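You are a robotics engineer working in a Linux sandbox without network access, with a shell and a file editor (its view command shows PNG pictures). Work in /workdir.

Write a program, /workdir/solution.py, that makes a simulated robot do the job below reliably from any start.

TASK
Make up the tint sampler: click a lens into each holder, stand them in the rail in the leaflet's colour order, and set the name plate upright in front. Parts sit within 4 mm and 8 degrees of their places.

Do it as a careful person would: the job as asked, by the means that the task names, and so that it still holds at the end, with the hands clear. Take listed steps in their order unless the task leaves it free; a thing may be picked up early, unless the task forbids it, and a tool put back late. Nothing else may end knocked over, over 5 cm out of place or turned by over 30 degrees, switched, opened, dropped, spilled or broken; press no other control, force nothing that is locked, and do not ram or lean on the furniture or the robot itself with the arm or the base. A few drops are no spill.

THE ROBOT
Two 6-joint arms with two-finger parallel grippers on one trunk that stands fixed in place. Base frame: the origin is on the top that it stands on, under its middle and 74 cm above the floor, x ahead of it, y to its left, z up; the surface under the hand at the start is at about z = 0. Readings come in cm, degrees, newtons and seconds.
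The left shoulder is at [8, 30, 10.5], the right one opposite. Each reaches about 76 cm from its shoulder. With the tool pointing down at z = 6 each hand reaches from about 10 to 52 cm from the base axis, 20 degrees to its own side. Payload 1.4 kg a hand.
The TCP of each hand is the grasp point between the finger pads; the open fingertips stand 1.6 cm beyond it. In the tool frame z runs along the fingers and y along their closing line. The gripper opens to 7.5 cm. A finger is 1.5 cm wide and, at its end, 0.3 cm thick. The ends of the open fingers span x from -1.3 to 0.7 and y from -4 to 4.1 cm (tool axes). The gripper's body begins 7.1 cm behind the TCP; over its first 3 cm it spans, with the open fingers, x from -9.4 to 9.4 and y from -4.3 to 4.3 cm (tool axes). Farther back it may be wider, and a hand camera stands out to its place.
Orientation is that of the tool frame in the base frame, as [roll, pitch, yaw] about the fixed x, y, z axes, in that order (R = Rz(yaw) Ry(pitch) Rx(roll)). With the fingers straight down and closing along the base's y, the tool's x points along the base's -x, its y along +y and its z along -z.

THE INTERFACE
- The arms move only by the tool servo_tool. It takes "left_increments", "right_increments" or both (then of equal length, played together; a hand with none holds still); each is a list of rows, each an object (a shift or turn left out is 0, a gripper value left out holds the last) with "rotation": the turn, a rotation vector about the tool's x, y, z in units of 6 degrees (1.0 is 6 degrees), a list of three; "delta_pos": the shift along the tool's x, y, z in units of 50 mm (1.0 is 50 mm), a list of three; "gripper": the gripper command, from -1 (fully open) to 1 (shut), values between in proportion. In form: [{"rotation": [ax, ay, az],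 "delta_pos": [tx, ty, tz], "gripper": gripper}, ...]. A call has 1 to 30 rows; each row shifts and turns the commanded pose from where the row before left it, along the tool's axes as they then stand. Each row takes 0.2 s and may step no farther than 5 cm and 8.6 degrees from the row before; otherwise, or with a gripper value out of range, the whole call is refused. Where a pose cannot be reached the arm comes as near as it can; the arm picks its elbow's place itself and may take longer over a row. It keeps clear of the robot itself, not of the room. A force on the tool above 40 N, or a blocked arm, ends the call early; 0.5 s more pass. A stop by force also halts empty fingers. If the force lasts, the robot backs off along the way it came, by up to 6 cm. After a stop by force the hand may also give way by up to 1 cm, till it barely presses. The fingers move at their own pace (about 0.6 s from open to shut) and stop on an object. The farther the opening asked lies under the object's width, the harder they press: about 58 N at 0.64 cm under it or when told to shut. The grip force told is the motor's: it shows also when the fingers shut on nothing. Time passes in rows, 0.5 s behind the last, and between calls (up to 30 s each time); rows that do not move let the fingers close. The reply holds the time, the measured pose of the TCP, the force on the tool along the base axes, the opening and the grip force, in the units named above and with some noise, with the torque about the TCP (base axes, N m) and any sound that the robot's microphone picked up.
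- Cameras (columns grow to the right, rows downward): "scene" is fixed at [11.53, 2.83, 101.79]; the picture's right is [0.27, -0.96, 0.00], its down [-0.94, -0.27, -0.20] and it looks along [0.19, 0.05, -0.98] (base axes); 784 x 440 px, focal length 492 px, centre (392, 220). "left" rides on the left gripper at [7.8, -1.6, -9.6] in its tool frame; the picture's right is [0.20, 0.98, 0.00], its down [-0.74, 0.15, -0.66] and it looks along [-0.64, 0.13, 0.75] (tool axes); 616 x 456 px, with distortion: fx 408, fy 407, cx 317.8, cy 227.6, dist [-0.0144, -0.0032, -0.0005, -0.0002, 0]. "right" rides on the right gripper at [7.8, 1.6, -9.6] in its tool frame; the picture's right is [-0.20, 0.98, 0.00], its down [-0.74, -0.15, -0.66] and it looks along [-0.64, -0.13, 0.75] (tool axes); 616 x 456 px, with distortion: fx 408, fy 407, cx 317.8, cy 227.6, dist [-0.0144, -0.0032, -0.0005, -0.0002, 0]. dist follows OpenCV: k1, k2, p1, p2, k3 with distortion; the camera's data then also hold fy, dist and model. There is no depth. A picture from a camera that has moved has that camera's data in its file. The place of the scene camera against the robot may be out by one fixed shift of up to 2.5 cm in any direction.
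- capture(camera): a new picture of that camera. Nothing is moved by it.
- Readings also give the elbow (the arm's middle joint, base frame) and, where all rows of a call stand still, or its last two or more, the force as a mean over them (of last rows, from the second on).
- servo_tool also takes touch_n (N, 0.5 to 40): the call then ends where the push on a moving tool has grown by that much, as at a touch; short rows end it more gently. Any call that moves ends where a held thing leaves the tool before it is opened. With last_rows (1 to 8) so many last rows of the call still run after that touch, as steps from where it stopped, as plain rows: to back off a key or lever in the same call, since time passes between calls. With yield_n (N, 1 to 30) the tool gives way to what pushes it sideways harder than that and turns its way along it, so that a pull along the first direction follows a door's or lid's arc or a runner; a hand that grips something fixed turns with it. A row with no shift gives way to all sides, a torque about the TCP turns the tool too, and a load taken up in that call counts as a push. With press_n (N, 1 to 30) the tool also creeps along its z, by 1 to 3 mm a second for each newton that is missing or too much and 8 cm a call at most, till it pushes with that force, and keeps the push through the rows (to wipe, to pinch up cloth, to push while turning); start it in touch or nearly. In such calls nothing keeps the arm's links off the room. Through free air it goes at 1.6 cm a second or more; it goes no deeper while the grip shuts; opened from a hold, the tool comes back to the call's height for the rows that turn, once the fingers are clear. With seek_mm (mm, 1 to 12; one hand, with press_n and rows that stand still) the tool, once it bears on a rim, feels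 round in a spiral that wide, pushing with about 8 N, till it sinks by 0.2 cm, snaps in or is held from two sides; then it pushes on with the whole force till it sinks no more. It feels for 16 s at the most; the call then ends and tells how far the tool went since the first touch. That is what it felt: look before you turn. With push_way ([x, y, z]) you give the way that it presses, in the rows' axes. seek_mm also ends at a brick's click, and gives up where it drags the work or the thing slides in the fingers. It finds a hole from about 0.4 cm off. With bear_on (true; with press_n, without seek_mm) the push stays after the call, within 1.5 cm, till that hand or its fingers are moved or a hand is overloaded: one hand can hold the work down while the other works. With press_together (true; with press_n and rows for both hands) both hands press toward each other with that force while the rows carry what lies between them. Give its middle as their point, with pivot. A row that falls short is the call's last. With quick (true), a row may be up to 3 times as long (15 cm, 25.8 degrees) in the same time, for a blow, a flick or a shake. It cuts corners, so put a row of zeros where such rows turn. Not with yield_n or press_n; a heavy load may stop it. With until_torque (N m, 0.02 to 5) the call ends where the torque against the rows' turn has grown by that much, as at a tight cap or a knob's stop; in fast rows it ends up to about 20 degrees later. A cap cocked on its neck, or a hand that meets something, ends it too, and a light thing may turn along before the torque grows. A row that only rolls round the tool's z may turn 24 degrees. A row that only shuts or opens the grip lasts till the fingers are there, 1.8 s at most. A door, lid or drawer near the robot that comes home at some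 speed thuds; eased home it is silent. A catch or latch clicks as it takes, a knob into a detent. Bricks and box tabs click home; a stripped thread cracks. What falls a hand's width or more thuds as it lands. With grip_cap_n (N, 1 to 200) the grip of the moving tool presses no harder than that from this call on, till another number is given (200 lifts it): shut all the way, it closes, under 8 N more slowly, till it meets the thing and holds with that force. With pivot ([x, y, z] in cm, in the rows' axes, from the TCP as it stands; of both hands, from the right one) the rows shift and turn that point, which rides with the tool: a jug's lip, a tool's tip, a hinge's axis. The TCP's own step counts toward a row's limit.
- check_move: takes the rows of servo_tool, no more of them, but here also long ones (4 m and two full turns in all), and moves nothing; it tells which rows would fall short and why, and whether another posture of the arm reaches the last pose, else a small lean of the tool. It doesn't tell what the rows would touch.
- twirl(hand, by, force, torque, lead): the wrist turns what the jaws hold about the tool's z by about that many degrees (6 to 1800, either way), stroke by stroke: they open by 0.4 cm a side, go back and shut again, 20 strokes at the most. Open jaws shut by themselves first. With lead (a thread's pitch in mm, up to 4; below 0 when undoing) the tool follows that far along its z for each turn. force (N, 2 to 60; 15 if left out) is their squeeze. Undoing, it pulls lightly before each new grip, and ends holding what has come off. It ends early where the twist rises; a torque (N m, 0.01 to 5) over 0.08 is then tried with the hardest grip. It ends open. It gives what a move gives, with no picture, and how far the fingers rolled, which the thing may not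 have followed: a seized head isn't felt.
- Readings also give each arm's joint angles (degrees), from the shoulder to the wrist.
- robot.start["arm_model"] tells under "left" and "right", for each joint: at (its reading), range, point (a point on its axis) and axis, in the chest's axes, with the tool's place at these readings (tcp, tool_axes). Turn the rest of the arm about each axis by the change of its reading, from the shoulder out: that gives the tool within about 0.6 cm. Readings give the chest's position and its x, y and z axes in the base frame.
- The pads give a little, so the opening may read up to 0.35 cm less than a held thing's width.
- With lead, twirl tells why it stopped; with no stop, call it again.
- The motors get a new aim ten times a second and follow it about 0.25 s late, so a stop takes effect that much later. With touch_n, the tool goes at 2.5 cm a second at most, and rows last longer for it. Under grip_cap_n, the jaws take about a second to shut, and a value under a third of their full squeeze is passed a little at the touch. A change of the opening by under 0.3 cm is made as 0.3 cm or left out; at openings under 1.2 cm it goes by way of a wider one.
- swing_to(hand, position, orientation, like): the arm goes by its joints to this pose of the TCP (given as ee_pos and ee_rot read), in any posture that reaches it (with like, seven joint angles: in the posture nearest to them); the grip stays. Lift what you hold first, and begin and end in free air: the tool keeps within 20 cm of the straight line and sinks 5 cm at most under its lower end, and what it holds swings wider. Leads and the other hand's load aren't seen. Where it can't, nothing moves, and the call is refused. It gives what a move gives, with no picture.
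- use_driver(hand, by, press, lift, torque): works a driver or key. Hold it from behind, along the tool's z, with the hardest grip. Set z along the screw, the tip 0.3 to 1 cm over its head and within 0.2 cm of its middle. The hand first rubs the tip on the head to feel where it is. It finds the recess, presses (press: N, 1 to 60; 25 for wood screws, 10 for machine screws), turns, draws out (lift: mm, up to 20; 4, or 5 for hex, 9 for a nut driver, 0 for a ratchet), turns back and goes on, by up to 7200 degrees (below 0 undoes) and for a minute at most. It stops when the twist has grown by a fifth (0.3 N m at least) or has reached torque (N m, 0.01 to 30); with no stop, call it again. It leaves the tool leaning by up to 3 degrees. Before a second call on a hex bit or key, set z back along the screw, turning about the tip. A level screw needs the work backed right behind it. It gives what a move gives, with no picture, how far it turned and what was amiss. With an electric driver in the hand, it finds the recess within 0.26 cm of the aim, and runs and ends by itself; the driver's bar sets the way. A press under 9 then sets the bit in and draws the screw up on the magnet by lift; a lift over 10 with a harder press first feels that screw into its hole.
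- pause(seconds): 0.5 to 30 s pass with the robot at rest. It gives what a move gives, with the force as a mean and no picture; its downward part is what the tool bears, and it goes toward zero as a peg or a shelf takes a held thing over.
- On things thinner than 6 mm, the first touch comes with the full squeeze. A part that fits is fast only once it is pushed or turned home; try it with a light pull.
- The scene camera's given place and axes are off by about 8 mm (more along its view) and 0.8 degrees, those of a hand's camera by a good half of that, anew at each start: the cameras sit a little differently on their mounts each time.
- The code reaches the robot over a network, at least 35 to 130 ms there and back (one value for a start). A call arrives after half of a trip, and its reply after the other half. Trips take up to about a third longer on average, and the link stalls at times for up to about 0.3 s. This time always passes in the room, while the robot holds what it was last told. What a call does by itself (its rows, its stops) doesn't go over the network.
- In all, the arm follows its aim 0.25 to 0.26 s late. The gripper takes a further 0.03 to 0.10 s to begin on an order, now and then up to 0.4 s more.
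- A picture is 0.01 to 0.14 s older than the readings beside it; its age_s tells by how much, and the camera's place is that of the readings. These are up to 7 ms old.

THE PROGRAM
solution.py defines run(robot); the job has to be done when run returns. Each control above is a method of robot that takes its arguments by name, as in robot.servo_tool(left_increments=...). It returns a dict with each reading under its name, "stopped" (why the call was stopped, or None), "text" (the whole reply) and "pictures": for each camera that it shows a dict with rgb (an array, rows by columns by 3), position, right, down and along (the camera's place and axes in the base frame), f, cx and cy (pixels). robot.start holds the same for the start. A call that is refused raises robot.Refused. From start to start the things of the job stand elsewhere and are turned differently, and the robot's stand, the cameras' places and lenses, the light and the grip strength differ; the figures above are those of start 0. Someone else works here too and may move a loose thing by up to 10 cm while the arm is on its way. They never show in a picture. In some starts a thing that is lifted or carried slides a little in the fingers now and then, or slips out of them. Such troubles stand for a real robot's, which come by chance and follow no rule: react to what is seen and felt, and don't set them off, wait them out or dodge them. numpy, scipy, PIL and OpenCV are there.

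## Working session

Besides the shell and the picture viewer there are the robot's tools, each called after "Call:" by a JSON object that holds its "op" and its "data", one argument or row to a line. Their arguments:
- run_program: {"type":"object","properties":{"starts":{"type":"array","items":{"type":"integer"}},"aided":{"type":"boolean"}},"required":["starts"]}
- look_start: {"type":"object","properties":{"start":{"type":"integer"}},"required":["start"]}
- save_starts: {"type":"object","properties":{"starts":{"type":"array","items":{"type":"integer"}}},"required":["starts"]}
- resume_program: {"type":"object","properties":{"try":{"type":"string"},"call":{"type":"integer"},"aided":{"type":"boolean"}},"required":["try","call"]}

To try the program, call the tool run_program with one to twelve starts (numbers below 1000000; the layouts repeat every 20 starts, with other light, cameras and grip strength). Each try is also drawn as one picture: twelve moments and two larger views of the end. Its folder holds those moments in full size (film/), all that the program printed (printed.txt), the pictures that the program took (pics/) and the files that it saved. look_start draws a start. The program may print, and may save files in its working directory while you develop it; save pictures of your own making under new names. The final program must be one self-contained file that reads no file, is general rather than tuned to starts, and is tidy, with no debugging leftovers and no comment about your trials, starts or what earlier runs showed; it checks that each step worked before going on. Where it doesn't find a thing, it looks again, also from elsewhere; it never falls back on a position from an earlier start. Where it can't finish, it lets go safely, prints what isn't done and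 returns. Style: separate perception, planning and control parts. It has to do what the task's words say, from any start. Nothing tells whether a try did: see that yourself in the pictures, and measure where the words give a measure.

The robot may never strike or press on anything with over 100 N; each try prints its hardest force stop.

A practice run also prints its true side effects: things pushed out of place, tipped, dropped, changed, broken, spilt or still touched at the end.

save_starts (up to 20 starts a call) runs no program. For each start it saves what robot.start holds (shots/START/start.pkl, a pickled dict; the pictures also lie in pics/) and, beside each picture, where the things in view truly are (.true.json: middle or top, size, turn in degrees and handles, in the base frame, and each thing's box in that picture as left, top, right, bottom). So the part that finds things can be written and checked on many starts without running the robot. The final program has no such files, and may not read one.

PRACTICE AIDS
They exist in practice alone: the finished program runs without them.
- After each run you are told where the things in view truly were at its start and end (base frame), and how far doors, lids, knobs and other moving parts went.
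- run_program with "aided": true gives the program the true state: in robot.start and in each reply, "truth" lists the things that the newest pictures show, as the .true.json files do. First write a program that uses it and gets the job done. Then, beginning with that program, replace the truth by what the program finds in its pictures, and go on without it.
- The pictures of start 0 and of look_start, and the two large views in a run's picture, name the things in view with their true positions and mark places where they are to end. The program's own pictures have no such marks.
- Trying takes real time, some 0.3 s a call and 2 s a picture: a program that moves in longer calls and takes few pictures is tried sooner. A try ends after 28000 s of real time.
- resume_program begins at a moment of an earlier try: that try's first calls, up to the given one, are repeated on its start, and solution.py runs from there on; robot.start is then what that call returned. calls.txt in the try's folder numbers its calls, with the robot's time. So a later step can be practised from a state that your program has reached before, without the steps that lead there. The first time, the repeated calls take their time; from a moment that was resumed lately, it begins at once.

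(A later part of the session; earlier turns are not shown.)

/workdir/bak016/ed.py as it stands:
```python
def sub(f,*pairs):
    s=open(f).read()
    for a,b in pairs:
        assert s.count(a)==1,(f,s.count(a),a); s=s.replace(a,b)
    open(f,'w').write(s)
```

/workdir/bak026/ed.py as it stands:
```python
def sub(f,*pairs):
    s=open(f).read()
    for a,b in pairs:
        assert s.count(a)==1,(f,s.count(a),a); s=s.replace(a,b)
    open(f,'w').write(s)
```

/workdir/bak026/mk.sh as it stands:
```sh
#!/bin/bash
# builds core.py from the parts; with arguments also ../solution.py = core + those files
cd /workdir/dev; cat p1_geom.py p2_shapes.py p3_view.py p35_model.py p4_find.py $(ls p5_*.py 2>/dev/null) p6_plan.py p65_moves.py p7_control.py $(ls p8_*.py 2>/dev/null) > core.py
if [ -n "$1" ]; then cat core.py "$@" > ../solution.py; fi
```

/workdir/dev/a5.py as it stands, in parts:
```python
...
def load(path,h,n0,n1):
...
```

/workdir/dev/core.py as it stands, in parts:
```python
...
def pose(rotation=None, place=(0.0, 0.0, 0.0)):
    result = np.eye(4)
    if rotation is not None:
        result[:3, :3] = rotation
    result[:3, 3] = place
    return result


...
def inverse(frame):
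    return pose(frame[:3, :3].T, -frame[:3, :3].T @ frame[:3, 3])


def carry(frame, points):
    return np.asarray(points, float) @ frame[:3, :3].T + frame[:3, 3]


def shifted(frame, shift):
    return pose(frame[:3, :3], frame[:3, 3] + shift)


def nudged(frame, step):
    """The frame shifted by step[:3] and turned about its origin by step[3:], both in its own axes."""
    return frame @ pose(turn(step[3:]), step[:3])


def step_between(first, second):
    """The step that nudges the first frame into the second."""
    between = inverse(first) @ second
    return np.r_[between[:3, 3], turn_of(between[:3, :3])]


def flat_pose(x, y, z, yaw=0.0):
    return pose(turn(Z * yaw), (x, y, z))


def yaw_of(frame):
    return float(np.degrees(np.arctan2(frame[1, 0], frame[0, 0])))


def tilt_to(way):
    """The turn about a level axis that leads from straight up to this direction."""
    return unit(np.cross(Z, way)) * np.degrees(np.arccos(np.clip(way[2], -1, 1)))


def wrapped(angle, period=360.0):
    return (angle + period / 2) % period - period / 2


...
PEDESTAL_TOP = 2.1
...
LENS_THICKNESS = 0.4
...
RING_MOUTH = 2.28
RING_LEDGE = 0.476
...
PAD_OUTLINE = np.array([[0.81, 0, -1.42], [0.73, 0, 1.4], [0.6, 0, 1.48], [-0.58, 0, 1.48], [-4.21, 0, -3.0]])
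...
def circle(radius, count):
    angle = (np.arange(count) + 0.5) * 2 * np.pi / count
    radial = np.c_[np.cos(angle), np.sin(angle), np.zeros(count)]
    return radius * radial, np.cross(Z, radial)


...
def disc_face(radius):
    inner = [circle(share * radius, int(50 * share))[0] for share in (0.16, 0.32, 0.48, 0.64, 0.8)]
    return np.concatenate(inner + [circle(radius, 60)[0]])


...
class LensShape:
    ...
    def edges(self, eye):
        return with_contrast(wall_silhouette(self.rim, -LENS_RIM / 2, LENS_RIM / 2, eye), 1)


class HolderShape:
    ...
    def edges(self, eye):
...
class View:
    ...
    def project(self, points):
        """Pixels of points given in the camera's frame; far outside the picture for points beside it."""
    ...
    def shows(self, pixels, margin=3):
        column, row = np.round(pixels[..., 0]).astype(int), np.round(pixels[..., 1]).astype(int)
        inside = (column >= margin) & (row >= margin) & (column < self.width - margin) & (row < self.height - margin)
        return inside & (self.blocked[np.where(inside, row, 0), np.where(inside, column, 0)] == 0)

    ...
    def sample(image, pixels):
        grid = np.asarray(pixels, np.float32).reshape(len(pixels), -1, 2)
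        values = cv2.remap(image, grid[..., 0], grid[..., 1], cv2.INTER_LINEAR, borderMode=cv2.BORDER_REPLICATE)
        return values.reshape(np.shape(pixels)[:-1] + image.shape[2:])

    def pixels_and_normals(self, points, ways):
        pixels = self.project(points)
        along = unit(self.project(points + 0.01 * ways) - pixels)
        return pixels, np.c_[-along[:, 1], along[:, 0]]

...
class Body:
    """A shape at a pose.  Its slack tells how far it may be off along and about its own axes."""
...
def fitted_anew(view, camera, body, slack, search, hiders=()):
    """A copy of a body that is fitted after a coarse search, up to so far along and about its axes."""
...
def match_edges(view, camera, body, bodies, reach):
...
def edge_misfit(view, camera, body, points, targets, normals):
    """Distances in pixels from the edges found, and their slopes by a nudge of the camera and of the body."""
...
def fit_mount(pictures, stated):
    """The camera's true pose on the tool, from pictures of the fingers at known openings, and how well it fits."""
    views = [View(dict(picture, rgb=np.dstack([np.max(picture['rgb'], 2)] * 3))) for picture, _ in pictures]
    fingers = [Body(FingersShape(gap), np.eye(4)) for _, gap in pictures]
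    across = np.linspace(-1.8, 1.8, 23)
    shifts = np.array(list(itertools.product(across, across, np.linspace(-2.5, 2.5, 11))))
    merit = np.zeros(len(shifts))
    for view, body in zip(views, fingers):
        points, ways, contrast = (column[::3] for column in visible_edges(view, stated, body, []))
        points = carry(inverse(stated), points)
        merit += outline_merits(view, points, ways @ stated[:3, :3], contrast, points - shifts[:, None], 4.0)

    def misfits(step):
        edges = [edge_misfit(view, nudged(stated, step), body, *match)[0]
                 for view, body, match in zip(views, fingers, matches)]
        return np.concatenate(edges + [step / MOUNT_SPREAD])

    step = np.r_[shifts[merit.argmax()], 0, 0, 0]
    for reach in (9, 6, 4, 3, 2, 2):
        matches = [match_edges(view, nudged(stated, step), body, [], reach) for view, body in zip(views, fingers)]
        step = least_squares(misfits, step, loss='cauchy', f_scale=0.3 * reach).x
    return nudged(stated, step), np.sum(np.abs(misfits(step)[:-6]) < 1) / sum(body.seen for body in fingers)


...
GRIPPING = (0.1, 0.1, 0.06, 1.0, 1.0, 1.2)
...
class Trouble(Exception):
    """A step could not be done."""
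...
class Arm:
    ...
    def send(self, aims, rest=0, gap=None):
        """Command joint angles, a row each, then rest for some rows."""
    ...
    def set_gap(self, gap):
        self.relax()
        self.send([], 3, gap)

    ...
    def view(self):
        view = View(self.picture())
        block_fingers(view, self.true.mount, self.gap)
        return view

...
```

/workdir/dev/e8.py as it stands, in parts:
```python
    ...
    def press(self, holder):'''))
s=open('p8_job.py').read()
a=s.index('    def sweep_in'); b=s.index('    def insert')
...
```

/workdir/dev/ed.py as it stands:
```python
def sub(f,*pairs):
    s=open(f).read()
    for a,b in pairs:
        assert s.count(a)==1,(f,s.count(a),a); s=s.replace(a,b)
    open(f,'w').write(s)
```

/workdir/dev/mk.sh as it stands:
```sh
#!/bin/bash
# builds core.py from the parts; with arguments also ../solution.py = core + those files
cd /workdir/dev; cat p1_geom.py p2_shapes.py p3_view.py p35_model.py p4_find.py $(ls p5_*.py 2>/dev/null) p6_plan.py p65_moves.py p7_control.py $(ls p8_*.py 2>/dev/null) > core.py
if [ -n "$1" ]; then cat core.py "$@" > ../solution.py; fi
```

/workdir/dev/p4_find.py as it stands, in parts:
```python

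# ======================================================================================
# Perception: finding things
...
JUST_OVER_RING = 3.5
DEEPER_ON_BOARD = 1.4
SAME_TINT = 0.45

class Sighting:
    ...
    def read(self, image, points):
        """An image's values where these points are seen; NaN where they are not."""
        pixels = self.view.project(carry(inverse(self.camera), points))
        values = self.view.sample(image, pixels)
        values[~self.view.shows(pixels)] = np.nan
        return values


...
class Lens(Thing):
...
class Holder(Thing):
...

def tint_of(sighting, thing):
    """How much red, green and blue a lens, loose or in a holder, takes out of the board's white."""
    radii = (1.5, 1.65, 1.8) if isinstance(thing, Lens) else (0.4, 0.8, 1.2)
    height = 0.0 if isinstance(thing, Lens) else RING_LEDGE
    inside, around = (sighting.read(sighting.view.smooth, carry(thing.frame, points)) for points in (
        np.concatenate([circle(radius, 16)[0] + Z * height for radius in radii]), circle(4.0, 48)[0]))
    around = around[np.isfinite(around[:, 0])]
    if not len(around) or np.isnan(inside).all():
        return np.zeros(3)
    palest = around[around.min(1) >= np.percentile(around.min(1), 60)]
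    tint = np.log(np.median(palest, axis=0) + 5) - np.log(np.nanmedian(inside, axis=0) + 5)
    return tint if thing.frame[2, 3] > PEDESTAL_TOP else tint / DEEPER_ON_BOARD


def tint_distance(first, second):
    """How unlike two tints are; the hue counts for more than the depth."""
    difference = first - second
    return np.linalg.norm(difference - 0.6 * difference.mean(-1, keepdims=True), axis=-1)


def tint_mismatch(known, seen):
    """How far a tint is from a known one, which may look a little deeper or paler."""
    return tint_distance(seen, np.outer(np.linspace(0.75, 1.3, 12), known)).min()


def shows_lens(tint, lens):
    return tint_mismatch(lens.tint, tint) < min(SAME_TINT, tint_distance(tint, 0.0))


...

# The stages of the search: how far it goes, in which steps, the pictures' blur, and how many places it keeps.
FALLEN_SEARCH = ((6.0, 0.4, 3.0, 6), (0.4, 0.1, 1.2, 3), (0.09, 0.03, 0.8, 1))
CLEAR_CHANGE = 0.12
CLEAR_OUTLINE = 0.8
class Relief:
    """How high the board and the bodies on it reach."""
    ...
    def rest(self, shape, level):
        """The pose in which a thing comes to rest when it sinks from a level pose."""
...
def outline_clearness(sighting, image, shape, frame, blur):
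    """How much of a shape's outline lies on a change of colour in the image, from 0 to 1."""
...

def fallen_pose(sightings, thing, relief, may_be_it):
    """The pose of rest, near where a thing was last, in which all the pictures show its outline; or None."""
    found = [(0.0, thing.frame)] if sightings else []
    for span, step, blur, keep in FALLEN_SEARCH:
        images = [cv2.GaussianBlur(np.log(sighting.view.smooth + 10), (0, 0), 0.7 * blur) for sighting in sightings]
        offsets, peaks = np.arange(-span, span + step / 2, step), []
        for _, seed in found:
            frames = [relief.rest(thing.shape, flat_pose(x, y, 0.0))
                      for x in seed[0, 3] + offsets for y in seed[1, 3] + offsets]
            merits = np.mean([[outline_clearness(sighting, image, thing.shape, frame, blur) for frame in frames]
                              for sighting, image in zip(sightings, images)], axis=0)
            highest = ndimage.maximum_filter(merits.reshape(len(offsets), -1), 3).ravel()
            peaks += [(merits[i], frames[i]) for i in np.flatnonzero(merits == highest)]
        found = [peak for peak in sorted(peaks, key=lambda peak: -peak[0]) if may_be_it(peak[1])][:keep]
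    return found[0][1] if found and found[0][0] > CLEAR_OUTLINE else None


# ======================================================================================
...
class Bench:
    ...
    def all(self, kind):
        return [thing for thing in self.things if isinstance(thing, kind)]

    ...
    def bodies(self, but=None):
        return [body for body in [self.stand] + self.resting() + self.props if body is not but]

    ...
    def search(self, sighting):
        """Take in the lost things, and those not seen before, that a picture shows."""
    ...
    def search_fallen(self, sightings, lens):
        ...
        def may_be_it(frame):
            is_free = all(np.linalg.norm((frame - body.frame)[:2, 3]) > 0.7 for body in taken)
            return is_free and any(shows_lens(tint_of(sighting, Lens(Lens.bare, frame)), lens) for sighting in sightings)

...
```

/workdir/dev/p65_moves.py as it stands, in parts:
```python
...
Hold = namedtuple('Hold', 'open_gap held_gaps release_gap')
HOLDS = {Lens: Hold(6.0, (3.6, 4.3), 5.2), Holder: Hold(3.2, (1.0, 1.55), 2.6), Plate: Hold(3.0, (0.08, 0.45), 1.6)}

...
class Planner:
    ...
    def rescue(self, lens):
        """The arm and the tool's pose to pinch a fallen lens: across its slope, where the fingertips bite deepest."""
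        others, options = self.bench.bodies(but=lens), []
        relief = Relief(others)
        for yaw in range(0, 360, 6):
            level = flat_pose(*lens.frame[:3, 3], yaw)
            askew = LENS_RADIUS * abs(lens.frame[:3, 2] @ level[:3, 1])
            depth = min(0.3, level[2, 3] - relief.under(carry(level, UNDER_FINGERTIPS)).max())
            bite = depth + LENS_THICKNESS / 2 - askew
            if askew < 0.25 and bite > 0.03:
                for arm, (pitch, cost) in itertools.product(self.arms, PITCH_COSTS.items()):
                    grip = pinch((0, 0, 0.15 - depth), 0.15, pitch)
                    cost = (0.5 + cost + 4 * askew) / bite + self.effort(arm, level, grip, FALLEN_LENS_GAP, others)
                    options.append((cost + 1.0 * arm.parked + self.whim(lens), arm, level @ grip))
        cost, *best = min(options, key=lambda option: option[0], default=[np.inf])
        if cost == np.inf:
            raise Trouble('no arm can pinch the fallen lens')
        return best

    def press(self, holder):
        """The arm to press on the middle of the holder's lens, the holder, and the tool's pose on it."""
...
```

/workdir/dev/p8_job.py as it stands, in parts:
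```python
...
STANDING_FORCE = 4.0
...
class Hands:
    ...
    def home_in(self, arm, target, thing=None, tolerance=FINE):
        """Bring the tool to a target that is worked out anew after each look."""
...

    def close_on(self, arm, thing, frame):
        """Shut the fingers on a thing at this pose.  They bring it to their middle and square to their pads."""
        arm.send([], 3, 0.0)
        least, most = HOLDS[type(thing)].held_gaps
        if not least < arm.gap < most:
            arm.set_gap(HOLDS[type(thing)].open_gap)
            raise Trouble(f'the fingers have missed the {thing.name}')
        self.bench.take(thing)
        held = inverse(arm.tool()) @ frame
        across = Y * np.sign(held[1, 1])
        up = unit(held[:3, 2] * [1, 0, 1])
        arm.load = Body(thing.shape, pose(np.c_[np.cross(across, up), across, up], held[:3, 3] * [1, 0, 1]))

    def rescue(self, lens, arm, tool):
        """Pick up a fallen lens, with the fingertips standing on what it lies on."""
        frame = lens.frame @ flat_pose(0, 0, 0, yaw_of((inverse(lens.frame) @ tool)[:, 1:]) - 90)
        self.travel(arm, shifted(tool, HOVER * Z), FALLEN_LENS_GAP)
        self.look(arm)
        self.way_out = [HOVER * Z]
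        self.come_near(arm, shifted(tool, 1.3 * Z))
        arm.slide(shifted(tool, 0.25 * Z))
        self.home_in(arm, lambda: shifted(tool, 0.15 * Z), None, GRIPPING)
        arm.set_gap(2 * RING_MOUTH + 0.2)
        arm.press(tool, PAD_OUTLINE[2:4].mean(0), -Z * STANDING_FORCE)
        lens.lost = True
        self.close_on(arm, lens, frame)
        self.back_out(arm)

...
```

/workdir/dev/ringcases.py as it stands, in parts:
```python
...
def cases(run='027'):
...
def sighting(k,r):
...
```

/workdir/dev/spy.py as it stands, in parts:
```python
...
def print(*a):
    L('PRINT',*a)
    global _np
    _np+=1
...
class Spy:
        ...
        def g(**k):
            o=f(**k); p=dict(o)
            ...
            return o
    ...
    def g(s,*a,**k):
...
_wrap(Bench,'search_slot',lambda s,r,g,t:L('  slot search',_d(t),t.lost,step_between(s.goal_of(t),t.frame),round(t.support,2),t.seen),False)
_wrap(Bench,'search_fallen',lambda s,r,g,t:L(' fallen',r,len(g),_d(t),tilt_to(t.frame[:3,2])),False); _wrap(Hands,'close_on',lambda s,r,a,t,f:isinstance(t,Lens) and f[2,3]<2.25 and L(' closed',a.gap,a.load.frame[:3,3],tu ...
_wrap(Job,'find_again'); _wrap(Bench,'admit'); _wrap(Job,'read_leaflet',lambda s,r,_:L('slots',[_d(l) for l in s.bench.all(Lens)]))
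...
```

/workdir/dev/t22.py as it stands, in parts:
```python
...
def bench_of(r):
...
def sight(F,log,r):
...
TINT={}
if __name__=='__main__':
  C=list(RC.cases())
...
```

```bash
cd /workdir/dev; python3 - <<'EOF'
import pickle,numpy as np,core as S
np.set_printoptions(precision=2,suppress=True,linewidth=200)
D=pickle.load(open('tints027.pkl','rb'))+pickle.load(open('tints030.pkl','rb'))
T={}
for d in D: T.setdefault(d['run'],{})[d['col']]=d['tint']
for div in (1.1,1.15,1.2):
    f=lambda r:np.median(r['B'],axis=0)/div
    own=np.array([S.tint_mismatch(d['tint'],f(d['true'])) for d in D]); z=own-np.array([S.tint_distance(f(d['true']),0.0) for d in D])
    em=[min(S.tint_mismatch(o,f(e))-S.tint_distance(f(e),0.0) for o in T[d['run']].values()) for d in D for e in d['empty'] if e['m']>0.6]
    print(div,np.sort(own)[-4:],np.sort(z)[-4:],np.sort(em)[:4])
EOF
cat > e9.py <<'EOF'
from ed import sub
s=open('p4_find.py').read()
a=s.index('def tint_of'); b=s.index('def tint_distance')
s=s[:a]+'''def tint_at(sighting, frame, points, palest_share=1.0):
    """How much red, green and blue is taken out of the board's white at these points of a thing."""
    def palest(places, share, paleness):
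        colours = sighting.read(sighting.view.smooth, carry(frame, places))
        colours = colours[np.isfinite(colours[:, 0])]
        if not len(colours):
            return np.full(3, np.nan)
        return np.median(colours[paleness(colours, 1) >= np.quantile(paleness(colours, 1), 1 - share)], axis=0)

    return np.log(palest(circle(4.0, 48)[0], 0.4, np.min) + 5) - np.log(palest(points, palest_share, np.sum) + 5)


def tint_of(sighting, thing):
    """The tint of a lens, loose or in a holder, as it would look on its pedestal."""
    radii, height = ((1.5, 1.65, 1.8), 0.0) if isinstance(thing, Lens) else ((0.4, 0.8, 1.2), RING_LEDGE)
    tint = tint_at(sighting, thing.frame, np.concatenate([circle(radius, 16)[0] + Z * height for radius in radii]))
    return tint if thing.frame[2, 3] > PEDESTAL_TOP else tint / DEEPER_ON_BOARD


def fallen_tint(sightings, frame):
    """The tint of a lens that lies partly over dark things, from the pictures that show it."""
    tints = np.array([tint_at(sighting, frame, disc_face(1.8), 0.5) for sighting in sightings])
    tints = tints[np.isfinite(tints[:, 0])]
    return np.median(tints, axis=0) / DEEPER_WHEN_LEANING if len(tints) else np.zeros(3)


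'''+s[b:]
open('p4_find.py','w').write(s)
sub('p4_find.py',("DEEPER_ON_BOARD = 1.4\n","DEEPER_ON_BOARD, DEEPER_WHEN_LEANING = 1.4, 1.15\n"),
("any(shows_lens(tint_of(sighting, Lens(Lens.bare, frame)), lens) for sighting in sightings)","shows_lens(fallen_tint(sightings, frame), lens)"))
sub('p65_moves.py',("Hold(6.0, (3.6, 4.3), 5.2)","Hold(6.0, (3.8, 4.3), 5.2)"),
("depth = min(0.3, level[2, 3]","depth = min(0.55, level[2, 3]"),
("            bite = depth + LENS_THICKNESS / 2 - askew\n","            bite = min(depth, 0.3) + LENS_THICKNESS / 2 - askew\n"))
sub('p8_job.py',
('''    def close_on(self, arm, thing, frame):
        """Shut the fingers on a thing at this pose.  They bring it to their middle and square to their pads."""
        arm.send([], 3, 0.0)
        least, most = HOLDS[type(thing)].held_gaps
        if not least < arm.gap < most:
            arm.set_gap(HOLDS[type(thing)].open_gap)
            raise Trouble(f'the fingers have missed the {thing.name}')
''','''    def close_on(self, arm, thing, frame, gaps=(0.0,)):
        """Shut the fingers on a thing at this pose.  They bring it to their middle and square to their pads."""
        least, most = HOLDS[type(thing)].held_gaps
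        for gap in gaps:
            arm.send([], 3, gap)
            if not least < arm.gap < most:
                arm.set_gap(HOLDS[type(thing)].open_gap)
                raise Trouble(f'the fingers have missed the {thing.name}')
'''),
('''        """Pick up a fallen lens, with the fingertips standing on what it lies on."""''','''        """Pick up a fallen lens.  Where it offers little to bite on, the fingertips stand on what it lies on."""'''),
('''        self.home_in(arm, lambda: shifted(tool, 0.15 * Z), None, GRIPPING)
        arm.set_gap(2 * RING_MOUTH + 0.2)
        arm.press(tool, PAD_OUTLINE[2:4].mean(0), -Z * STANDING_FORCE)
        lens.lost = True
        self.close_on(arm, lens, frame)
''','''        self.home_in(arm, lambda: shifted(tool, 0.12 * Z), None, GRIPPING)
        arm.set_gap(2 * RING_MOUTH + 0.2)
        if frame[2, 3] - carry(tool, PAD_OUTLINE)[:, 2].min() < 0.38:
            arm.press(tool, PAD_OUTLINE[2:4].mean(0), -Z * STANDING_FORCE)
        lens.lost = True
        self.close_on(arm, lens, frame, (HOLDS[Lens].held_gaps[0] - 0.15, 0.0))
'''))
sub('spy.py',("lambda s,r,a,t,f:isinstance(t,Lens)","lambda s,r,a,t,f,*g:isinstance(t,Lens)"))
EOF
python3 e9.py && ./mk.sh; grep -h "closed\|load" ../runs/026*/log.txt ../runs/025*/log.txt | grep -o "load \[.*\] [0-9.]* [34]\.[0-9]*" | awk '{print $NF}' | sort -n | uniq -c | head -4
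```

```text
1.1 [0.24 0.25 0.28 0.35] [-0.27 -0.21 -0.16 -0.1 ] [0.19 0.21 0.22 0.23]
1.15 [0.26 0.26 0.27 0.38] [-0.24 -0.17 -0.12 -0.07] [0.2  0.22 0.22 0.23]
1.2 [0.26 0.28 0.28 0.41] [-0.22 -0.14 -0.09 -0.05] [0.2  0.22 0.23 0.23]
      6 3.99
     45 4.0
     28 4.01
     26 4.02
```

```bash
cd /workdir/dev; for f in $(grep -l "held thing left" ../runs/*/log.txt); do grep -A8 "REPLY stopped.*held thing left" $f | grep -m1 "FIND_AGAIN\|let go" | sed "s|^|$(echo $f | cut -c9-20) |"; grep -B12 -m1 "REPLY stopped.*held thing left" $f | grep "PICK_UP\|INSERT\|LAY_IN\|SET_DOWN" | tail -2 | cut -c1-130; done; grep -c "DROP holder" ../runs/025*/log.txt; grep -l "slid in" ../runs/02[0-8]*/log.txt
```

```text
017_start201 [340] FIND_AGAIN holder2@[-7.65 19.12  6.73]/1
[324] PICK_UP holder2@[-11.93  25.2    0.9 ]/3 move(left 0.4 pitch 0)
[337] INSERT left [5.2  5.79 9.09]/-0
024_start213 [323] FIND_AGAIN holder3@[ -8.07 -16.56   6.71]/-1
[311] PICK_UP holder3@[-12.24 -25.22   0.9 ]/-2 move(right 0.4 pitch 0)
[320] INSERT right [5.02 0.02 9.09]/0
024_start217 [483] FIND_AGAIN holder4@[-14.91  24.97   4.03]/-148
[472] PICK_UP holder4@[-14.97  24.9    0.9 ]/-148 move(left 1.2 pitch 0)
025_start230 [935] FIND_AGAIN holder3@[-5.88 -8.55  7.08]/3
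[932] INSERT right [5.27 0.01 9.09]/-0
026_start236 [122] FIND_AGAIN lens2@[-11.9  16.7   3.5]/-29
[105] PICK_UP lens2@[-4.9  26.96  2.3 ]/0 move(left 0.3 pitch 0)
[116] LAY_IN left holderNone@[-11.95  16.75   0.9 ]/-4 [-11.95  16.75   2.21]/-29
026_start247 [89] FIND_AGAIN lens5@[-11.46 -24.94   4.33]/26
[73] PICK_UP lens5@[ -4.9  -26.95   2.3 ]/-6 move(right 0.3 pitch 0)
[83] LAY_IN right holderNone@[-11.96 -25.17   0.9 ]/-2 [-11.96 -25.19   2.21]/26
../runs/025_start230/log.txt:6
../runs/025_start231/log.txt:3
../runs/025_start232/log.txt:5
../runs/025_start233/log.txt:1
../runs/025_start234/log.txt:2
../runs/025_start235/log.txt:5
../runs/020_start200/log.txt
../runs/024_start213/log.txt
../runs/024_start215/log.txt
../runs/024_start219/log.txt
```

```bash
cd /workdir/dev; export OMP_NUM_THREADS=1 OPENBLAS_NUM_THREADS=1; cat > e10.py <<'EOF'
from ed import sub
s=open('p4_find.py').read()
a=s.index('def fallen_pose'); b=s.index('# ======',a)
s=s[:a]+'''def fallen_pose(sightings, thing, relief, may_be_it):
    """The pose of rest, near where a thing was last, in which all the pictures show its outline; or None."""
    found = [(0.0, thing.frame)] if sightings else []
    for shifts, turns, blur, keep in FALLEN_SEARCHES[type(thing)]:
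        images = [cv2.GaussianBlur(np.log(sighting.view.smooth + 10), (0, 0), 0.7 * blur) for sighting in sightings]
        steps, peaks = np.array(list(itertools.product(shifts, shifts, [0.0], turns))), []
        for _, seed in found:
            frames = [relief.rest(thing.shape, flat_pose(*step)) for step in steps + [*seed[:3, 3], yaw_of(seed)]]
            merits = np.mean([[outline_clearness(sighting, image, thing.shape, frame, blur) for frame in frames]
                              for sighting, image in zip(sightings, images)], axis=0)
            highest = ndimage.maximum_filter(merits.reshape(len(shifts), len(shifts), -1), 3).ravel()
            peaks += [(merits[i], frames[i]) for i in np.flatnonzero(merits == highest)]
        found = [peak for peak in sorted(peaks, key=lambda peak: -peak[0]) if may_be_it(peak[1])][:keep]
    return found[0][1] if found and found[0][0] > CLEAR_OUTLINE else None


'''+s[b:]
open('p4_find.py','w').write(s)
sub('p4_find.py',('''# The stages of the search: how far it goes, in which steps, the pictures' blur, and how many places it keeps.
FALLEN_SEARCH = ((6.0, 0.4, 3.0, 6), (0.4, 0.1, 1.2, 3), (0.09, 0.03, 0.8, 1))
''','''def spread(reach, step):
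    return np.arange(-reach, reach + step / 2, step)


# The stages of a search: the shifts and turns that it tries, the pictures' blur, and how many poses it keeps.
FALLEN_SEARCHES = {
    Lens: ((spread(6.0, 0.4), [0], 3.0, 6), (spread(0.4, 0.1), [0], 1.2, 3), (spread(0.09, 0.03), [0], 0.8, 1)),
    Holder: ((spread(6.0, 0.4), spread(30, 30), 3.5, 5), (spread(0.4, 0.2), spread(45, 3), 2.0, 3),
             (spread(0.2, 0.1), spread(3, 1), 1.2, 2), (spread(0.08, 0.04), spread(0.8, 0.4), 0.8, 1))}
'''))
EOF
python3 e10.py; ./mk.sh; cat > t24.py <<'EOF'
import sys,time,pickle,glob,re,numpy as np,pc,core as S,t17,t22
def merit(G,sh,f): return np.mean([S.outline_clearness(g,S.cv2.GaussianBlur(np.log(g.view.smooth+10),(0,0),0.56),sh,f,0.8) for g in G])
C=[k for k in t17.cases([d[8:] for d in sorted(glob.glob('../runs/025*'))]) if k[4]=='holder']
for run,F,log,c,kind,at,true,tilt,rs in C[int(sys.argv[1])::2]:
    l=[l for l in open(glob.glob('../runs/'+run)[0]+'/log.txt') if l.startswith(f'[{c}] DROP')][0]; yaw=float(re.search(r'\]/(\S+) path',l)[1])
    G=[t22.sight(F,log,r) for r in rs]; b=t22.bench_of(rs[0]); h=S.Holder(S.Holder.filled,S.flat_pose(*at,yaw)); t0=time.time()
    taken=[x for x in b.bodies() if x.shape is S.Holder.filled]
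    f=S.fallen_pose(G,h,S.Relief(b.bodies()),lambda f:all(np.linalg.norm((f-x.frame)[:2,3])>1 for x in taken))
    sup=[round(S.fitted_anew(g.view,g.camera,S.Holder(h.shape,f),S.LYING_SLACK,S.NO_SEARCH,b.bodies()).support,2) for g in G]
    print(run[-3:],c,'from',round(np.linalg.norm((true-at)[:2]),1),true,'t',tilt,'|',f"{S.carry(f,[0,0,0.68])-true} t{np.linalg.norm(S.tilt_to(f[:3,2])):.0f} dyaw {S.wrapped(S.yaw_of(f)-yaw):.0f} m{merit(G,h.shape,f):.2f}",*sup,'tint',S.tint_at(G[0],f,S.disc_face(1.0)+S.Z*0.7),f'{time.time()-t0:.0f}s',flush=True)
EOF
(python3 t24.py 0 > o1.txt 2>&1 &); python3 t24.py 1; sleep 25; cat o1.txt
```

```text
231 565 from 0.6 [-5.7 12.7  3.1] t 11 | [-0.19  0.32 -0.1 ] t10 dyaw 3 m0.73 0.33 0.32 0.45 tint [-0.1   0.73  0.35] 21s
231 929 from 0.3 [-10.5 -10.6   3. ] t 10 | [ 0.34  0.   -0.62] t0 dyaw 2 m0.71 0.56 0.5 0.54 tint [-0.01  0.73  2.37] 17s
232 1155 from 5.9 [-4.7  6.4  3.8] t 18 | [ 8.05 -6.91  0.99] t43 dyaw -10 m0.63 0.16 0.38 0.11 tint [0.17 0.43 0.61] 20s
234 808 from 0.3 [-5.9 12.6  3.1] t 11 | [ 0.04  0.14 -0.1 ] t10 dyaw 1 m0.82 0.61 0.65 0.62 tint [0.   0.84 0.51] 21s
235 870 from 0.7 [ -4.1 -14.4   4.3] t 21 | [ 0.1  -0.    0.02] t20 dyaw 2 m0.83 0.85 0.64 0.85 tint [1.15 1.11 0.97] 18s
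235 1232 from 1.4 [-6.4  7.3  4.2] t 24 | [-0.21 -3.45 -0.57] t15 dyaw -8 m0.83 0.59 0.68 0.79 tint [1.39 0.77 0.13] 22s
230 552 from 0.5 [-6.6  7.1  3.6] t 20 | [ 0.06 -0.22  0.  ] t15 dyaw 1 m0.88 0.61 0.6 0.62 tint [-0.36  0.43  0.12] 21s
231 746 from 0.6 [ -5.3 -11.9   3.2] t 12 | [ 0.09 -0.06 -0.11] t11 dyaw 0 m0.84 0.69 0.6 0.81 tint [0.99 0.97 0.83] 16s
232 773 from 0.6 [-6.5 -7.3  3.6] t 23 | [-0.18 -0.27 -0.14] t22 dyaw -2 m0.80 0.6 0.92 0.91 tint [1.19 1.2  1.21] 19s
234 640 from 4.1 [-5.1 -6.1  3.7] t 20 | [ 8.34 -3.62  1.38] t48 dyaw 87 m0.68 0.33 0.39 0.47 tint [0.3  0.39 0.37] 20s
235 508 from 0.4 [-3.3 17.6  5.1] t 20 | [ 0.14 -0.03 -0.01] t20 dyaw 0 m0.83 0.65 0.67 0.7 tint [-0.07  0.06  0.99] 21s
235 1051 from 0.2 [-6.7  3.8  3.7] t 16 | [ 0.23 -0.1  -0.04] t15 dyaw -1 m0.84 0.61 0.64 0.73 tint [1.54 0.9  0.25] 20s
```

```bash
cd /workdir/dev; export OMP_NUM_THREADS=1 OPENBLAS_NUM_THREADS=1; cat > t25.py <<'EOF'
import sys,glob,numpy as np,pc,core as S,t17,t22,cv2
C=[k for k in t17.cases([d[8:] for d in sorted(glob.glob('../runs/025*'))]) if k[4]=='holder']; ims=[]
for run,F,log,c,kind,at,true,tilt,rs in C:
    if c not in (565,929,1155,640,1232,552): continue
    row=[]
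    for r in rs:
        g=t22.sight(F,log,r); im=cv2.resize(g.view.rgb[::-1,::-1,::-1],None,fx=0.45,fy=0.45); cv2.putText(im,f'{run[-3:]} {r["call"]}',(4,14),0,0.5,(0,255,255),1); row.append(im)
    ims.append(np.hstack(row))
cv2.imwrite('m1.png',np.vstack([np.hstack(ims[i:i+2]) for i in (0,2,4)]))
EOF
python3 t25.py
```

```text
(no output)
```

View /workdir/dev/m1.png

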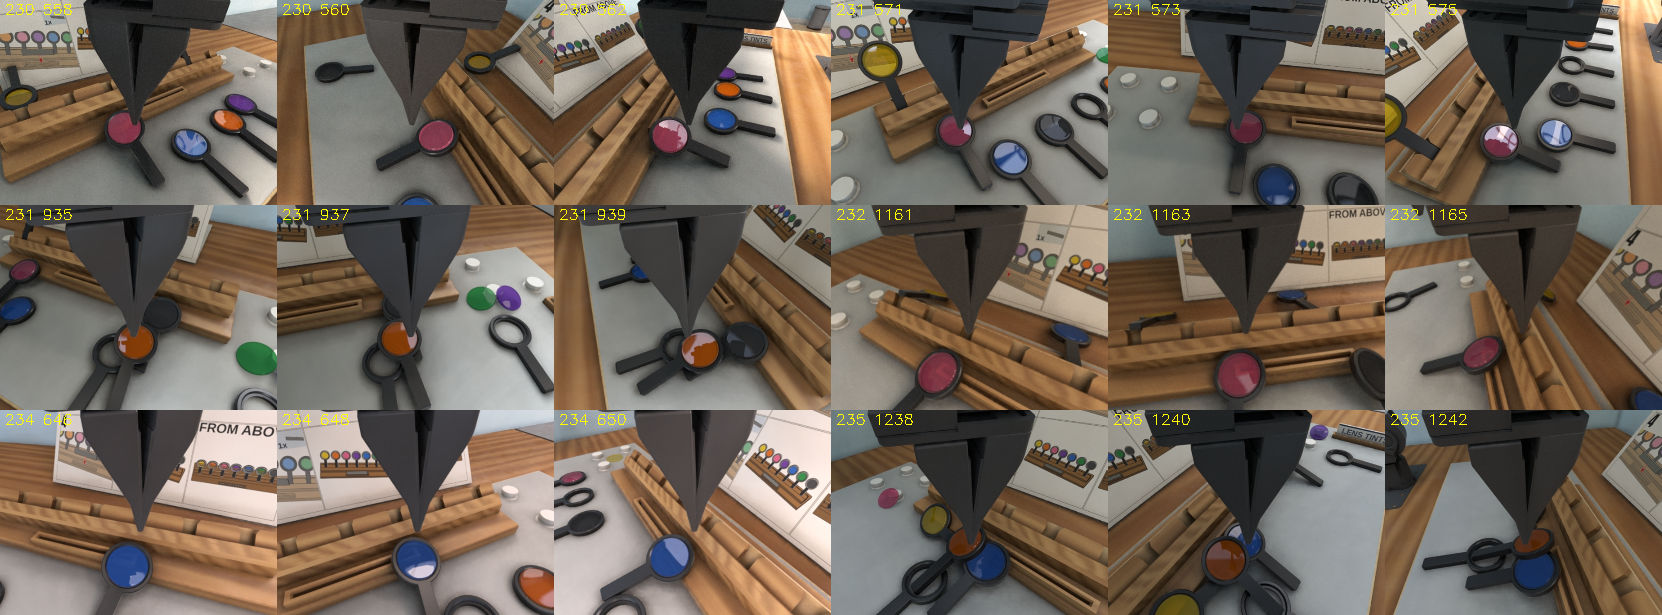

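```bash
cd /workdir/dev; export OMP_NUM_THREADS=1 OPENBLAS_NUM_THREADS=1; cat > t24.py <<'EOF'
import sys,time,pickle,glob,re,numpy as np,pc,core as S,t17,t22
from core import *
def fit_in_all(sightings, body, hiders):
    def misfits(step):
        trial = Body(body.shape, nudged(body.frame, step))
        return np.concatenate([edge_misfit(s.view, s.camera, trial, *match)[0] for s, match in zip(sightings, matches)] + [step / np.array([.2,.2,.2,3,3,3])])
    for reach in (12, 9, 6, 4, 3, 2):
        matches=[]; seen=0
        for s in sightings: matches.append(match_edges(s.view, s.camera, body, hiders, reach)); seen+=body.seen
        step=least_squares(misfits, np.zeros(6), loss='cauchy', f_scale=0.3*reach).x
        fitting=np.sum(np.abs(misfits(step)[:-6])<1)
        body.frame = nudged(body.frame, step)
    return fitting/max(seen,1),seen
def clear(sighting, image, shape, frame, blur):
    view, to_camera = sighting.view, inverse(sighting.camera) @ frame
    points, ways, _ = shape.edges(inverse(to_camera)[:3, 3])
    pixels, normals = view.pixels_and_normals(carry(to_camera, points), ways @ to_camera[:3, :3].T)
    change = view.sample(image, pixels + 1.3 * blur * normals) - view.sample(image, pixels - 1.3 * blur * normals)
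    return np.mean(np.where(view.shows(pixels),np.tanh(change.mean(1) / 0.4),0.3))
def poses(sightings, thing, relief, may_be_it):
    found = [(0.0, thing.frame)]
    for shifts, turns, blur, keep in ((spread(6.0, 0.4), spread(30, 30), 3.5, 5), (spread(0.4, 0.2), spread(45, 3), 2.5, 4)):
        images = [cv2.GaussianBlur(np.log(sighting.view.smooth + 10), (0, 0), 0.7 * blur) for sighting in sightings]
        steps, peaks = np.array(list(itertools.product(shifts, shifts, [0.0], turns))), []
        for _, seed in found:
            frames = [relief.rest(thing.shape, flat_pose(*step)) for step in steps + [*seed[:3, 3], yaw_of(seed)]]
            merits = np.mean([[clear(sighting, image, thing.shape, frame, blur) for frame in frames] for sighting, image in zip(sightings, images)], axis=0)
            highest = ndimage.maximum_filter(merits.reshape(len(shifts), len(shifts), -1), 3).ravel()
            peaks += [(merits[i], frames[i]) for i in np.flatnonzero(merits == highest)]
        found = [peak for peak in sorted(peaks, key=lambda peak: -peak[0]) if may_be_it(peak[1])][:keep]
    return found
if __name__=='__main__':
  C=[k for k in t17.cases([d[8:] for d in sorted(glob.glob('../runs/025*'))]) if k[4]=='holder']
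  for run,F,log,c,kind,at,true,tilt,rs in C[int(sys.argv[1])::2]:
    l=[l for l in open(glob.glob('../runs/'+run)[0]+'/log.txt') if l.startswith(f'[{c}] DROP')][0]; yaw=float(re.search(r'\]/(\S+) path',l)[1])
    G=[t22.sight(F,log,r) for r in rs]; b=t22.bench_of(rs[0]); h=S.Holder(S.Holder.filled,S.flat_pose(*at,yaw)); t0=time.time()
    taken=[x for x in b.bodies() if x.shape is S.Holder.filled]
    P=poses(G,h,S.Relief(b.bodies()),lambda f:all(np.linalg.norm((f-x.frame)[:2,3])>1 for x in taken)); R=[]
    for m,f in P:
        B=Body(h.shape,f); R.append((*fit_in_all(G,B,b.bodies()),m,B.frame,f))
    sup,seen,m,f,f0=max(R,key=lambda r:r[0])
    print(run[-3:],c,true,'t',tilt,'|',f"{S.carry(f,[0,0,0.68])-true} t{np.linalg.norm(S.tilt_to(f[:3,2])):.0f} m{m:.2f} s{sup:.2f}/{seen}",step_between(f0,f).round(1),np.array([r[0] for r in R]),f'{time.time()-t0:.0f}s',flush=True)
EOF
(python3 t24.py 0 > o1.txt 2>&1 &); python3 t24.py 1; sleep 25; cat o1.txt
```

```text
231 565 [-5.7 12.7  3.1] t 11 | [ 0.16  0.15 -0.62] t9 m0.34 s0.43/277 [-0.1 -0.  -0.6  7.2  4.4  2. ] [0.43 0.21 0.2  0.2 ] 25s
231 929 [-10.5 -10.6   3. ] t 10 | [-1.49  2.16 -1.34] t2 m0.43 s0.63/19 [ 0.4  0.1 -0.7 -2.2 -0.1 -1.9] [0.63 0.38 0.48 0.24] 25s
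232 1155 [-4.7  6.4  3.8] t 18 | [-0.12 -0.2  -0.02] t18 m0.48 s0.69/238 [-0.2  0.1 -0.4 -7.9  3.   1.1] [0.69 0.27 0.24 0.32] 24s
234 808 [-5.9 12.6  3.1] t 11 | [-6.1   4.25 -1.52] t1 m0.59 s0.92/62 [ 0.2  0.5 -0.8  0.9  1.   1.7] [0.92 0.56 0.36 0.36] 22s
235 870 [ -4.1 -14.4   4.3] t 21 | [ 0.1  -0.04  0.06] t21 m0.55 s0.79/289 [ 0.5 -0.1  0.2  0.  -3.3 -1.3] [0.79 0.24 0.22 0.26] 24s
235 1232 [-6.4  7.3  4.2] t 24 | [-5.57  1.05 -2.57] t1 m0.56 s0.78/98 [ 0.   0.5 -0.8 -0.6  0.8  0.5] [0.78 0.65 0.7  0.48] 24s
230 552 [-6.6  7.1  3.6] t 20 | [ 0.08 -0.09 -0.02] t20 m0.49 s0.77/316 [-0.   0.1  0.  -9.9 -0.2  3.1] [0.77 0.56 0.57 0.44] 25s
231 746 [ -5.3 -11.9   3.2] t 12 | [-6.75  3.46 -1.5 ] t2 m0.42 s0.26/58 [  0.4   0.2  -0.7  -0.7   1.8 -15.3] [0.   0.   0.26 0.  ] 26s
232 773 [-6.5 -7.3  3.6] t 23 | [-0.16 -0.15 -0.03] t35 m0.49 s0.62/299 [ 0.2  0.2  0.  12.7  2.6  0.9] [0.6  0.62 0.21 0.23] 25s
234 640 [-5.1 -6.1  3.7] t 20 | [0.83 0.06 0.06] t17 m0.27 s0.42/273 [-0.3 -0.4 -0.5  7.4  6.1 -3.8] [0.34 0.42 0.35 0.32] 21s
235 508 [-3.3 17.6  5.1] t 20 | [ 0.13 -0.1   0.04] t25 m0.36 s0.56/296 [-0.   0.1  0.1 17.8  1.9 -0.4] [0.56 0.16 0.07 0.15] 24s
235 1051 [-6.7  3.8  3.7] t 16 | [-5.24  4.54 -2.11] t3 m0.42 s0.81/16 [ 0.3  0.1 -0.8  1.7  2.6  7.3] [0.8  0.81 0.56 0.26] 25s
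```

```bash
cd /workdir/dev; export OMP_NUM_THREADS=1 OPENBLAS_NUM_THREADS=1; cat > t25.py <<'EOF'
import sys,glob,re,numpy as np,pc,core as S,t17,t22,t24,cv2
from core import *
C=[k for k in t17.cases([d[8:] for d in sorted(glob.glob('../runs/025*'))]) if k[4]=='holder']; ims=[]
def crop(g,shape,frames,h=130):
    u=g.view.project(carry(inverse(g.camera)@frames[0],[-2,0,0])); k=1.3
    im=cv2.resize(cv2.getRectSubPix(g.view.rgb,(2*h,2*h),(float(u[0]),float(u[1])))[:,:,::-1],None,fx=k,fy=k)
    for f,col in zip(frames,((0,255,0),(0,255,255))):
        to=inverse(g.camera)@f; p=shape.edges(inverse(to)[:3,3])[0]
        for q in (g.view.project(carry(to,p))-u+h)*k: cv2.circle(im,(int(q[0]),int(q[1])),1,col,-1)
    return im[::-1,::-1]
if __name__=='__main__':
  for run,F,log,c,kind,at,true,tilt,rs in C:
    if c not in (565,746,773,508): continue
    G=[t22.sight(F,log,r) for r in rs]; b=t22.bench_of(rs[0]); rel=Relief(b.bodies()); sh=Holder.filled
    t=next(t for e in log[c+2:c+40] if e[0]=='capture' for t in e[2]['truth'] if 'holder' in t['name'] and t['tilt']==tilt)
    f=rel.rest(sh,flat_pose(*true,t['yaw']+90)); f=rel.rest(sh,flat_pose(*(true-0.68*f[:3,2]),t['yaw']+90))
    B=Body(sh,f); print(c,t['yaw'],tilt_to(f[:3,2]),carry(f,[0,0,.68])-true,t24.fit_in_all(G,B,b.bodies()),step_between(f,B.frame),[round(t24.clear(g,cv2.GaussianBlur(np.log(g.view.smooth+10),(0,0),2),sh,f,3),2) for g in G])
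    ims.append(np.vstack([crop(g,sh,[f]) for g in G]))
  cv2.imwrite('m1.png',np.hstack(ims))
EOF
python3 t25.py
```

```text
565 -92.0 [ -0.11 -10.54   0.  ] [-0.    0.   -0.07] (np.float64(0.4392857142857143), 280) [ 0.    0.23 -0.57  6.07  4.24  1.19] [np.float32(0.1), np.float32(0.39), np.float32(0.23)]
746 -89.0 [  0.19 -11.01   0.  ] [-0.   -0.   -0.11] (np.float64(0.65), 300) [ 0.1  -0.02  0.05  2.25 -0.29  0.27] [np.float32(0.31), np.float32(0.25), np.float32(0.46)]
773 -86.0 [  4.15 -15.02   0.  ] [-0.04  0.15  0.09] (np.float64(0.5966666666666667), 300) [-0.2   0.03  0.06 31.24  3.32 -4.46] [np.float32(0.29), np.float32(0.25), np.float32(0.48)]
508 -90.0 [  0.03 -19.88   0.  ] [-0.01 -0.   -0.04] (np.float64(0.5641891891891891), 296) [ 0.14  0.1   0.06 17.85  1.65 -0.39] [np.float32(0.23), np.float32(0.47), np.float32(0.47)]
```

View /workdir/dev/m1.png

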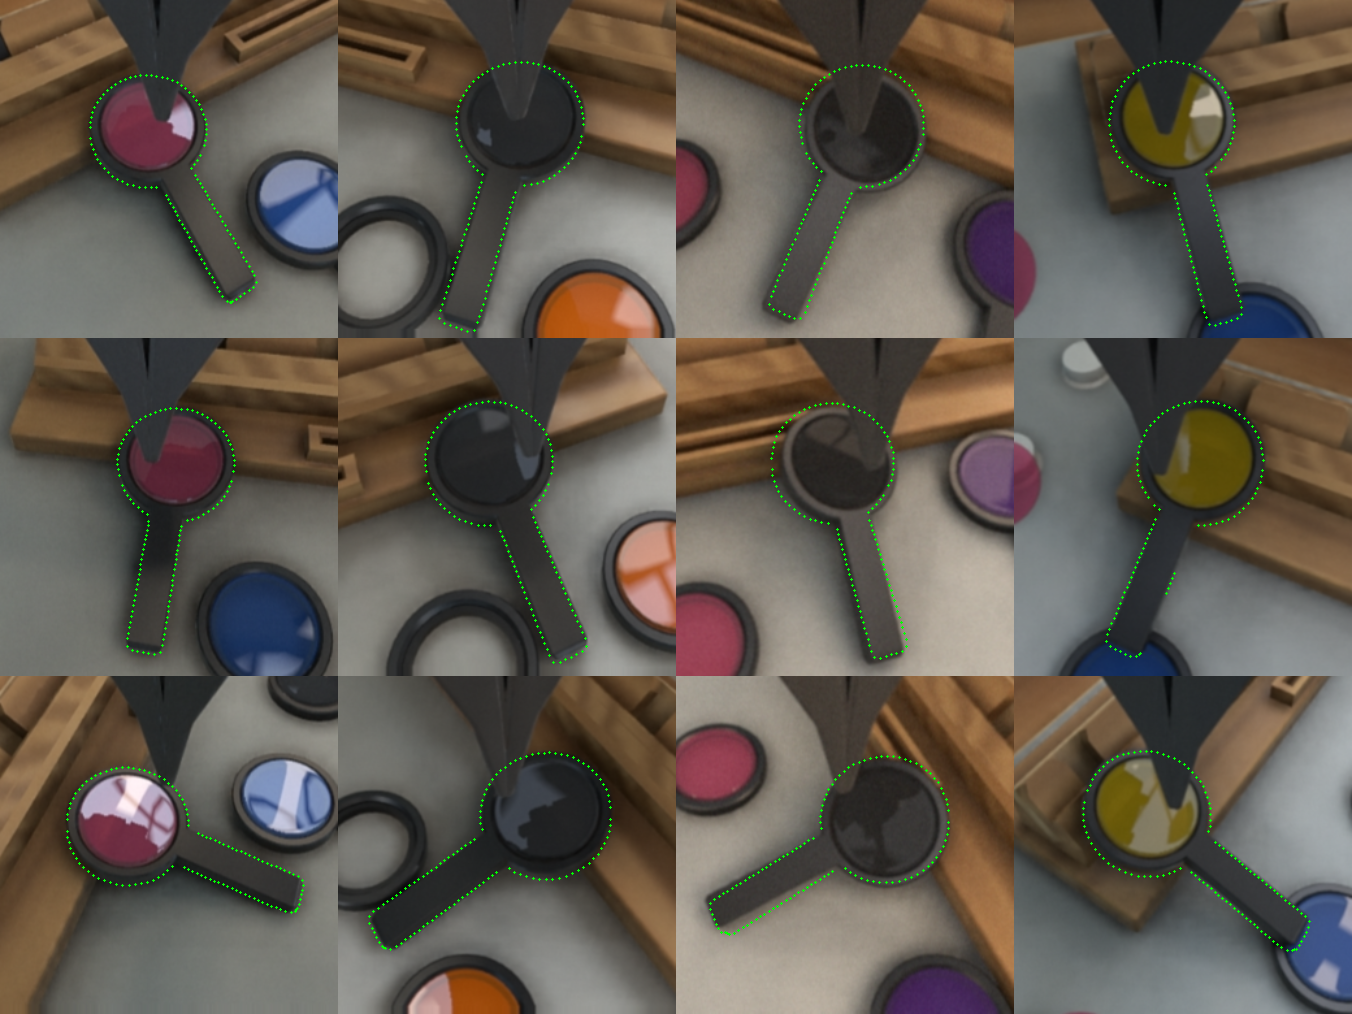

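```bash
cd /workdir/dev; export OMP_NUM_THREADS=1 OPENBLAS_NUM_THREADS=1; python3 - <<'EOF'
from ed import sub
sub('t24.py',("np.tanh(change.mean(1) / 0.4),0.3)","np.tanh(change[:,0] / 0.25),0.3)"),
("(12, 9, 6, 4, 3, 2)","(6, 4, 3, 2)"),
("        trial = Body(body.shape, nudged(body.frame, step))","        trial = Body(body.shape, nudged(start, step))"),
("    for reach in","    start,step=body.frame,np.zeros(6)\n    for reach in"),
("least_squares(misfits, np.zeros(6),","least_squares(misfits, step,"),("body.frame = nudged(body.frame, step)","body.frame = nudged(start, step)"),
("np.array([.2,.2,.2,3,3,3])","np.array([.1,.1,.05,1.5,1,1])"),("[:-6])<1)","[:-6])<1.5)"),
("max(R,key=lambda r:r[0])","max(R,key=lambda r:r[0]*r[1])"),("np.array([r[0] for r in R])","np.array([r[0]*r[1] for r in R]).astype(int)"))
EOF
(python3 t24.py 0 > o1.txt 2>&1 &); python3 t24.py 1; sleep 15; cat o1.txt
```

```text
231 565 [-5.7 12.7  3.1] t 11 | [ 0.05 -0.08  0.08] t16 m0.53 s0.45/304 [-0.   0.   0.2 12.3  2.7 -0.5] [137  54  75  46] 19s
231 929 [-10.5 -10.6   3. ] t 10 | [ 5.14 -1.79 -0.23] t16 m0.48 s0.43/252 [ 0.1  0.2 -0.3 14.1  2.7 -1.7] [ 71  99  95 108] 21s
232 1155 [-4.7  6.4  3.8] t 18 | [-0.12 -0.2  -0.02] t18 m0.61 s0.71/238 [-0.2  0.  -0.4 -7.9  2.9  1.1] [170  48  51  43] 19s
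234 808 [-5.9 12.6  3.1] t 11 | [ 0.08  0.07 -0.15] t11 m0.69 s0.67/312 [-0.1 -0.1 -0.1  4.   0.9  0.5] [208 184 115 128] 21s
235 870 [ -4.1 -14.4   4.3] t 21 | [ 0.11 -0.04  0.04] t21 m0.74 s0.92/289 [ 0.  -0.2  0.  -0.3 -0.9 -1.2] [265  76  58  99] 22s
235 1232 [-6.4  7.3  4.2] t 24 | [-0.25 -3.44 -0.58] t15 m0.55 s0.69/307 [-0.1 -0.2  0.   0.6 -0.4 -1.8] [109 211 135  86] 20s
230 552 [-6.6  7.1  3.6] t 20 | [ 0.08 -0.1  -0.02] t20 m0.67 s0.80/316 [ -0.    0.1   0.  -10.3   0.    1.4] [252 126 136 143] 15s
231 746 [ -5.3 -11.9   3.2] t 12 | [ 0.09 -0.05 -0.05] t11 m0.55 s0.71/300 [-0.  -0.3  0.   2.9 -0.   0.2] [ 15 213 202 106] 22s
232 773 [-6.5 -7.3  3.6] t 23 | [-0.12 -0.18 -0.51] t27 m0.67 s0.65/298 [ 0.1 -0.  -0.4  4.9  5.8 -0.9] [195 180  79  83] 19s
234 640 [-5.1 -6.1  3.7] t 20 | [0.35 0.35 0.27] t16 m0.54 s0.41/266 [-0.  -0.  -0.1 -3.4  2.9  2.4] [110  90  73  82] 21s
235 508 [-3.3 17.6  5.1] t 20 | [ 0.09 -0.04  0.05] t20 m0.54 s0.67/297 [-0.  -0.1  0.1  0.5  0.1  0.3] [198  73 114  40] 27s
235 1051 [-6.7  3.8  3.7] t 16 | [ 0.25 -0.05 -0.19] t15 m0.53 s0.61/298 [ 0.2 -0.3 -0.2  3.1  0.4 -0.8] [182 104   7  21] 24s
```

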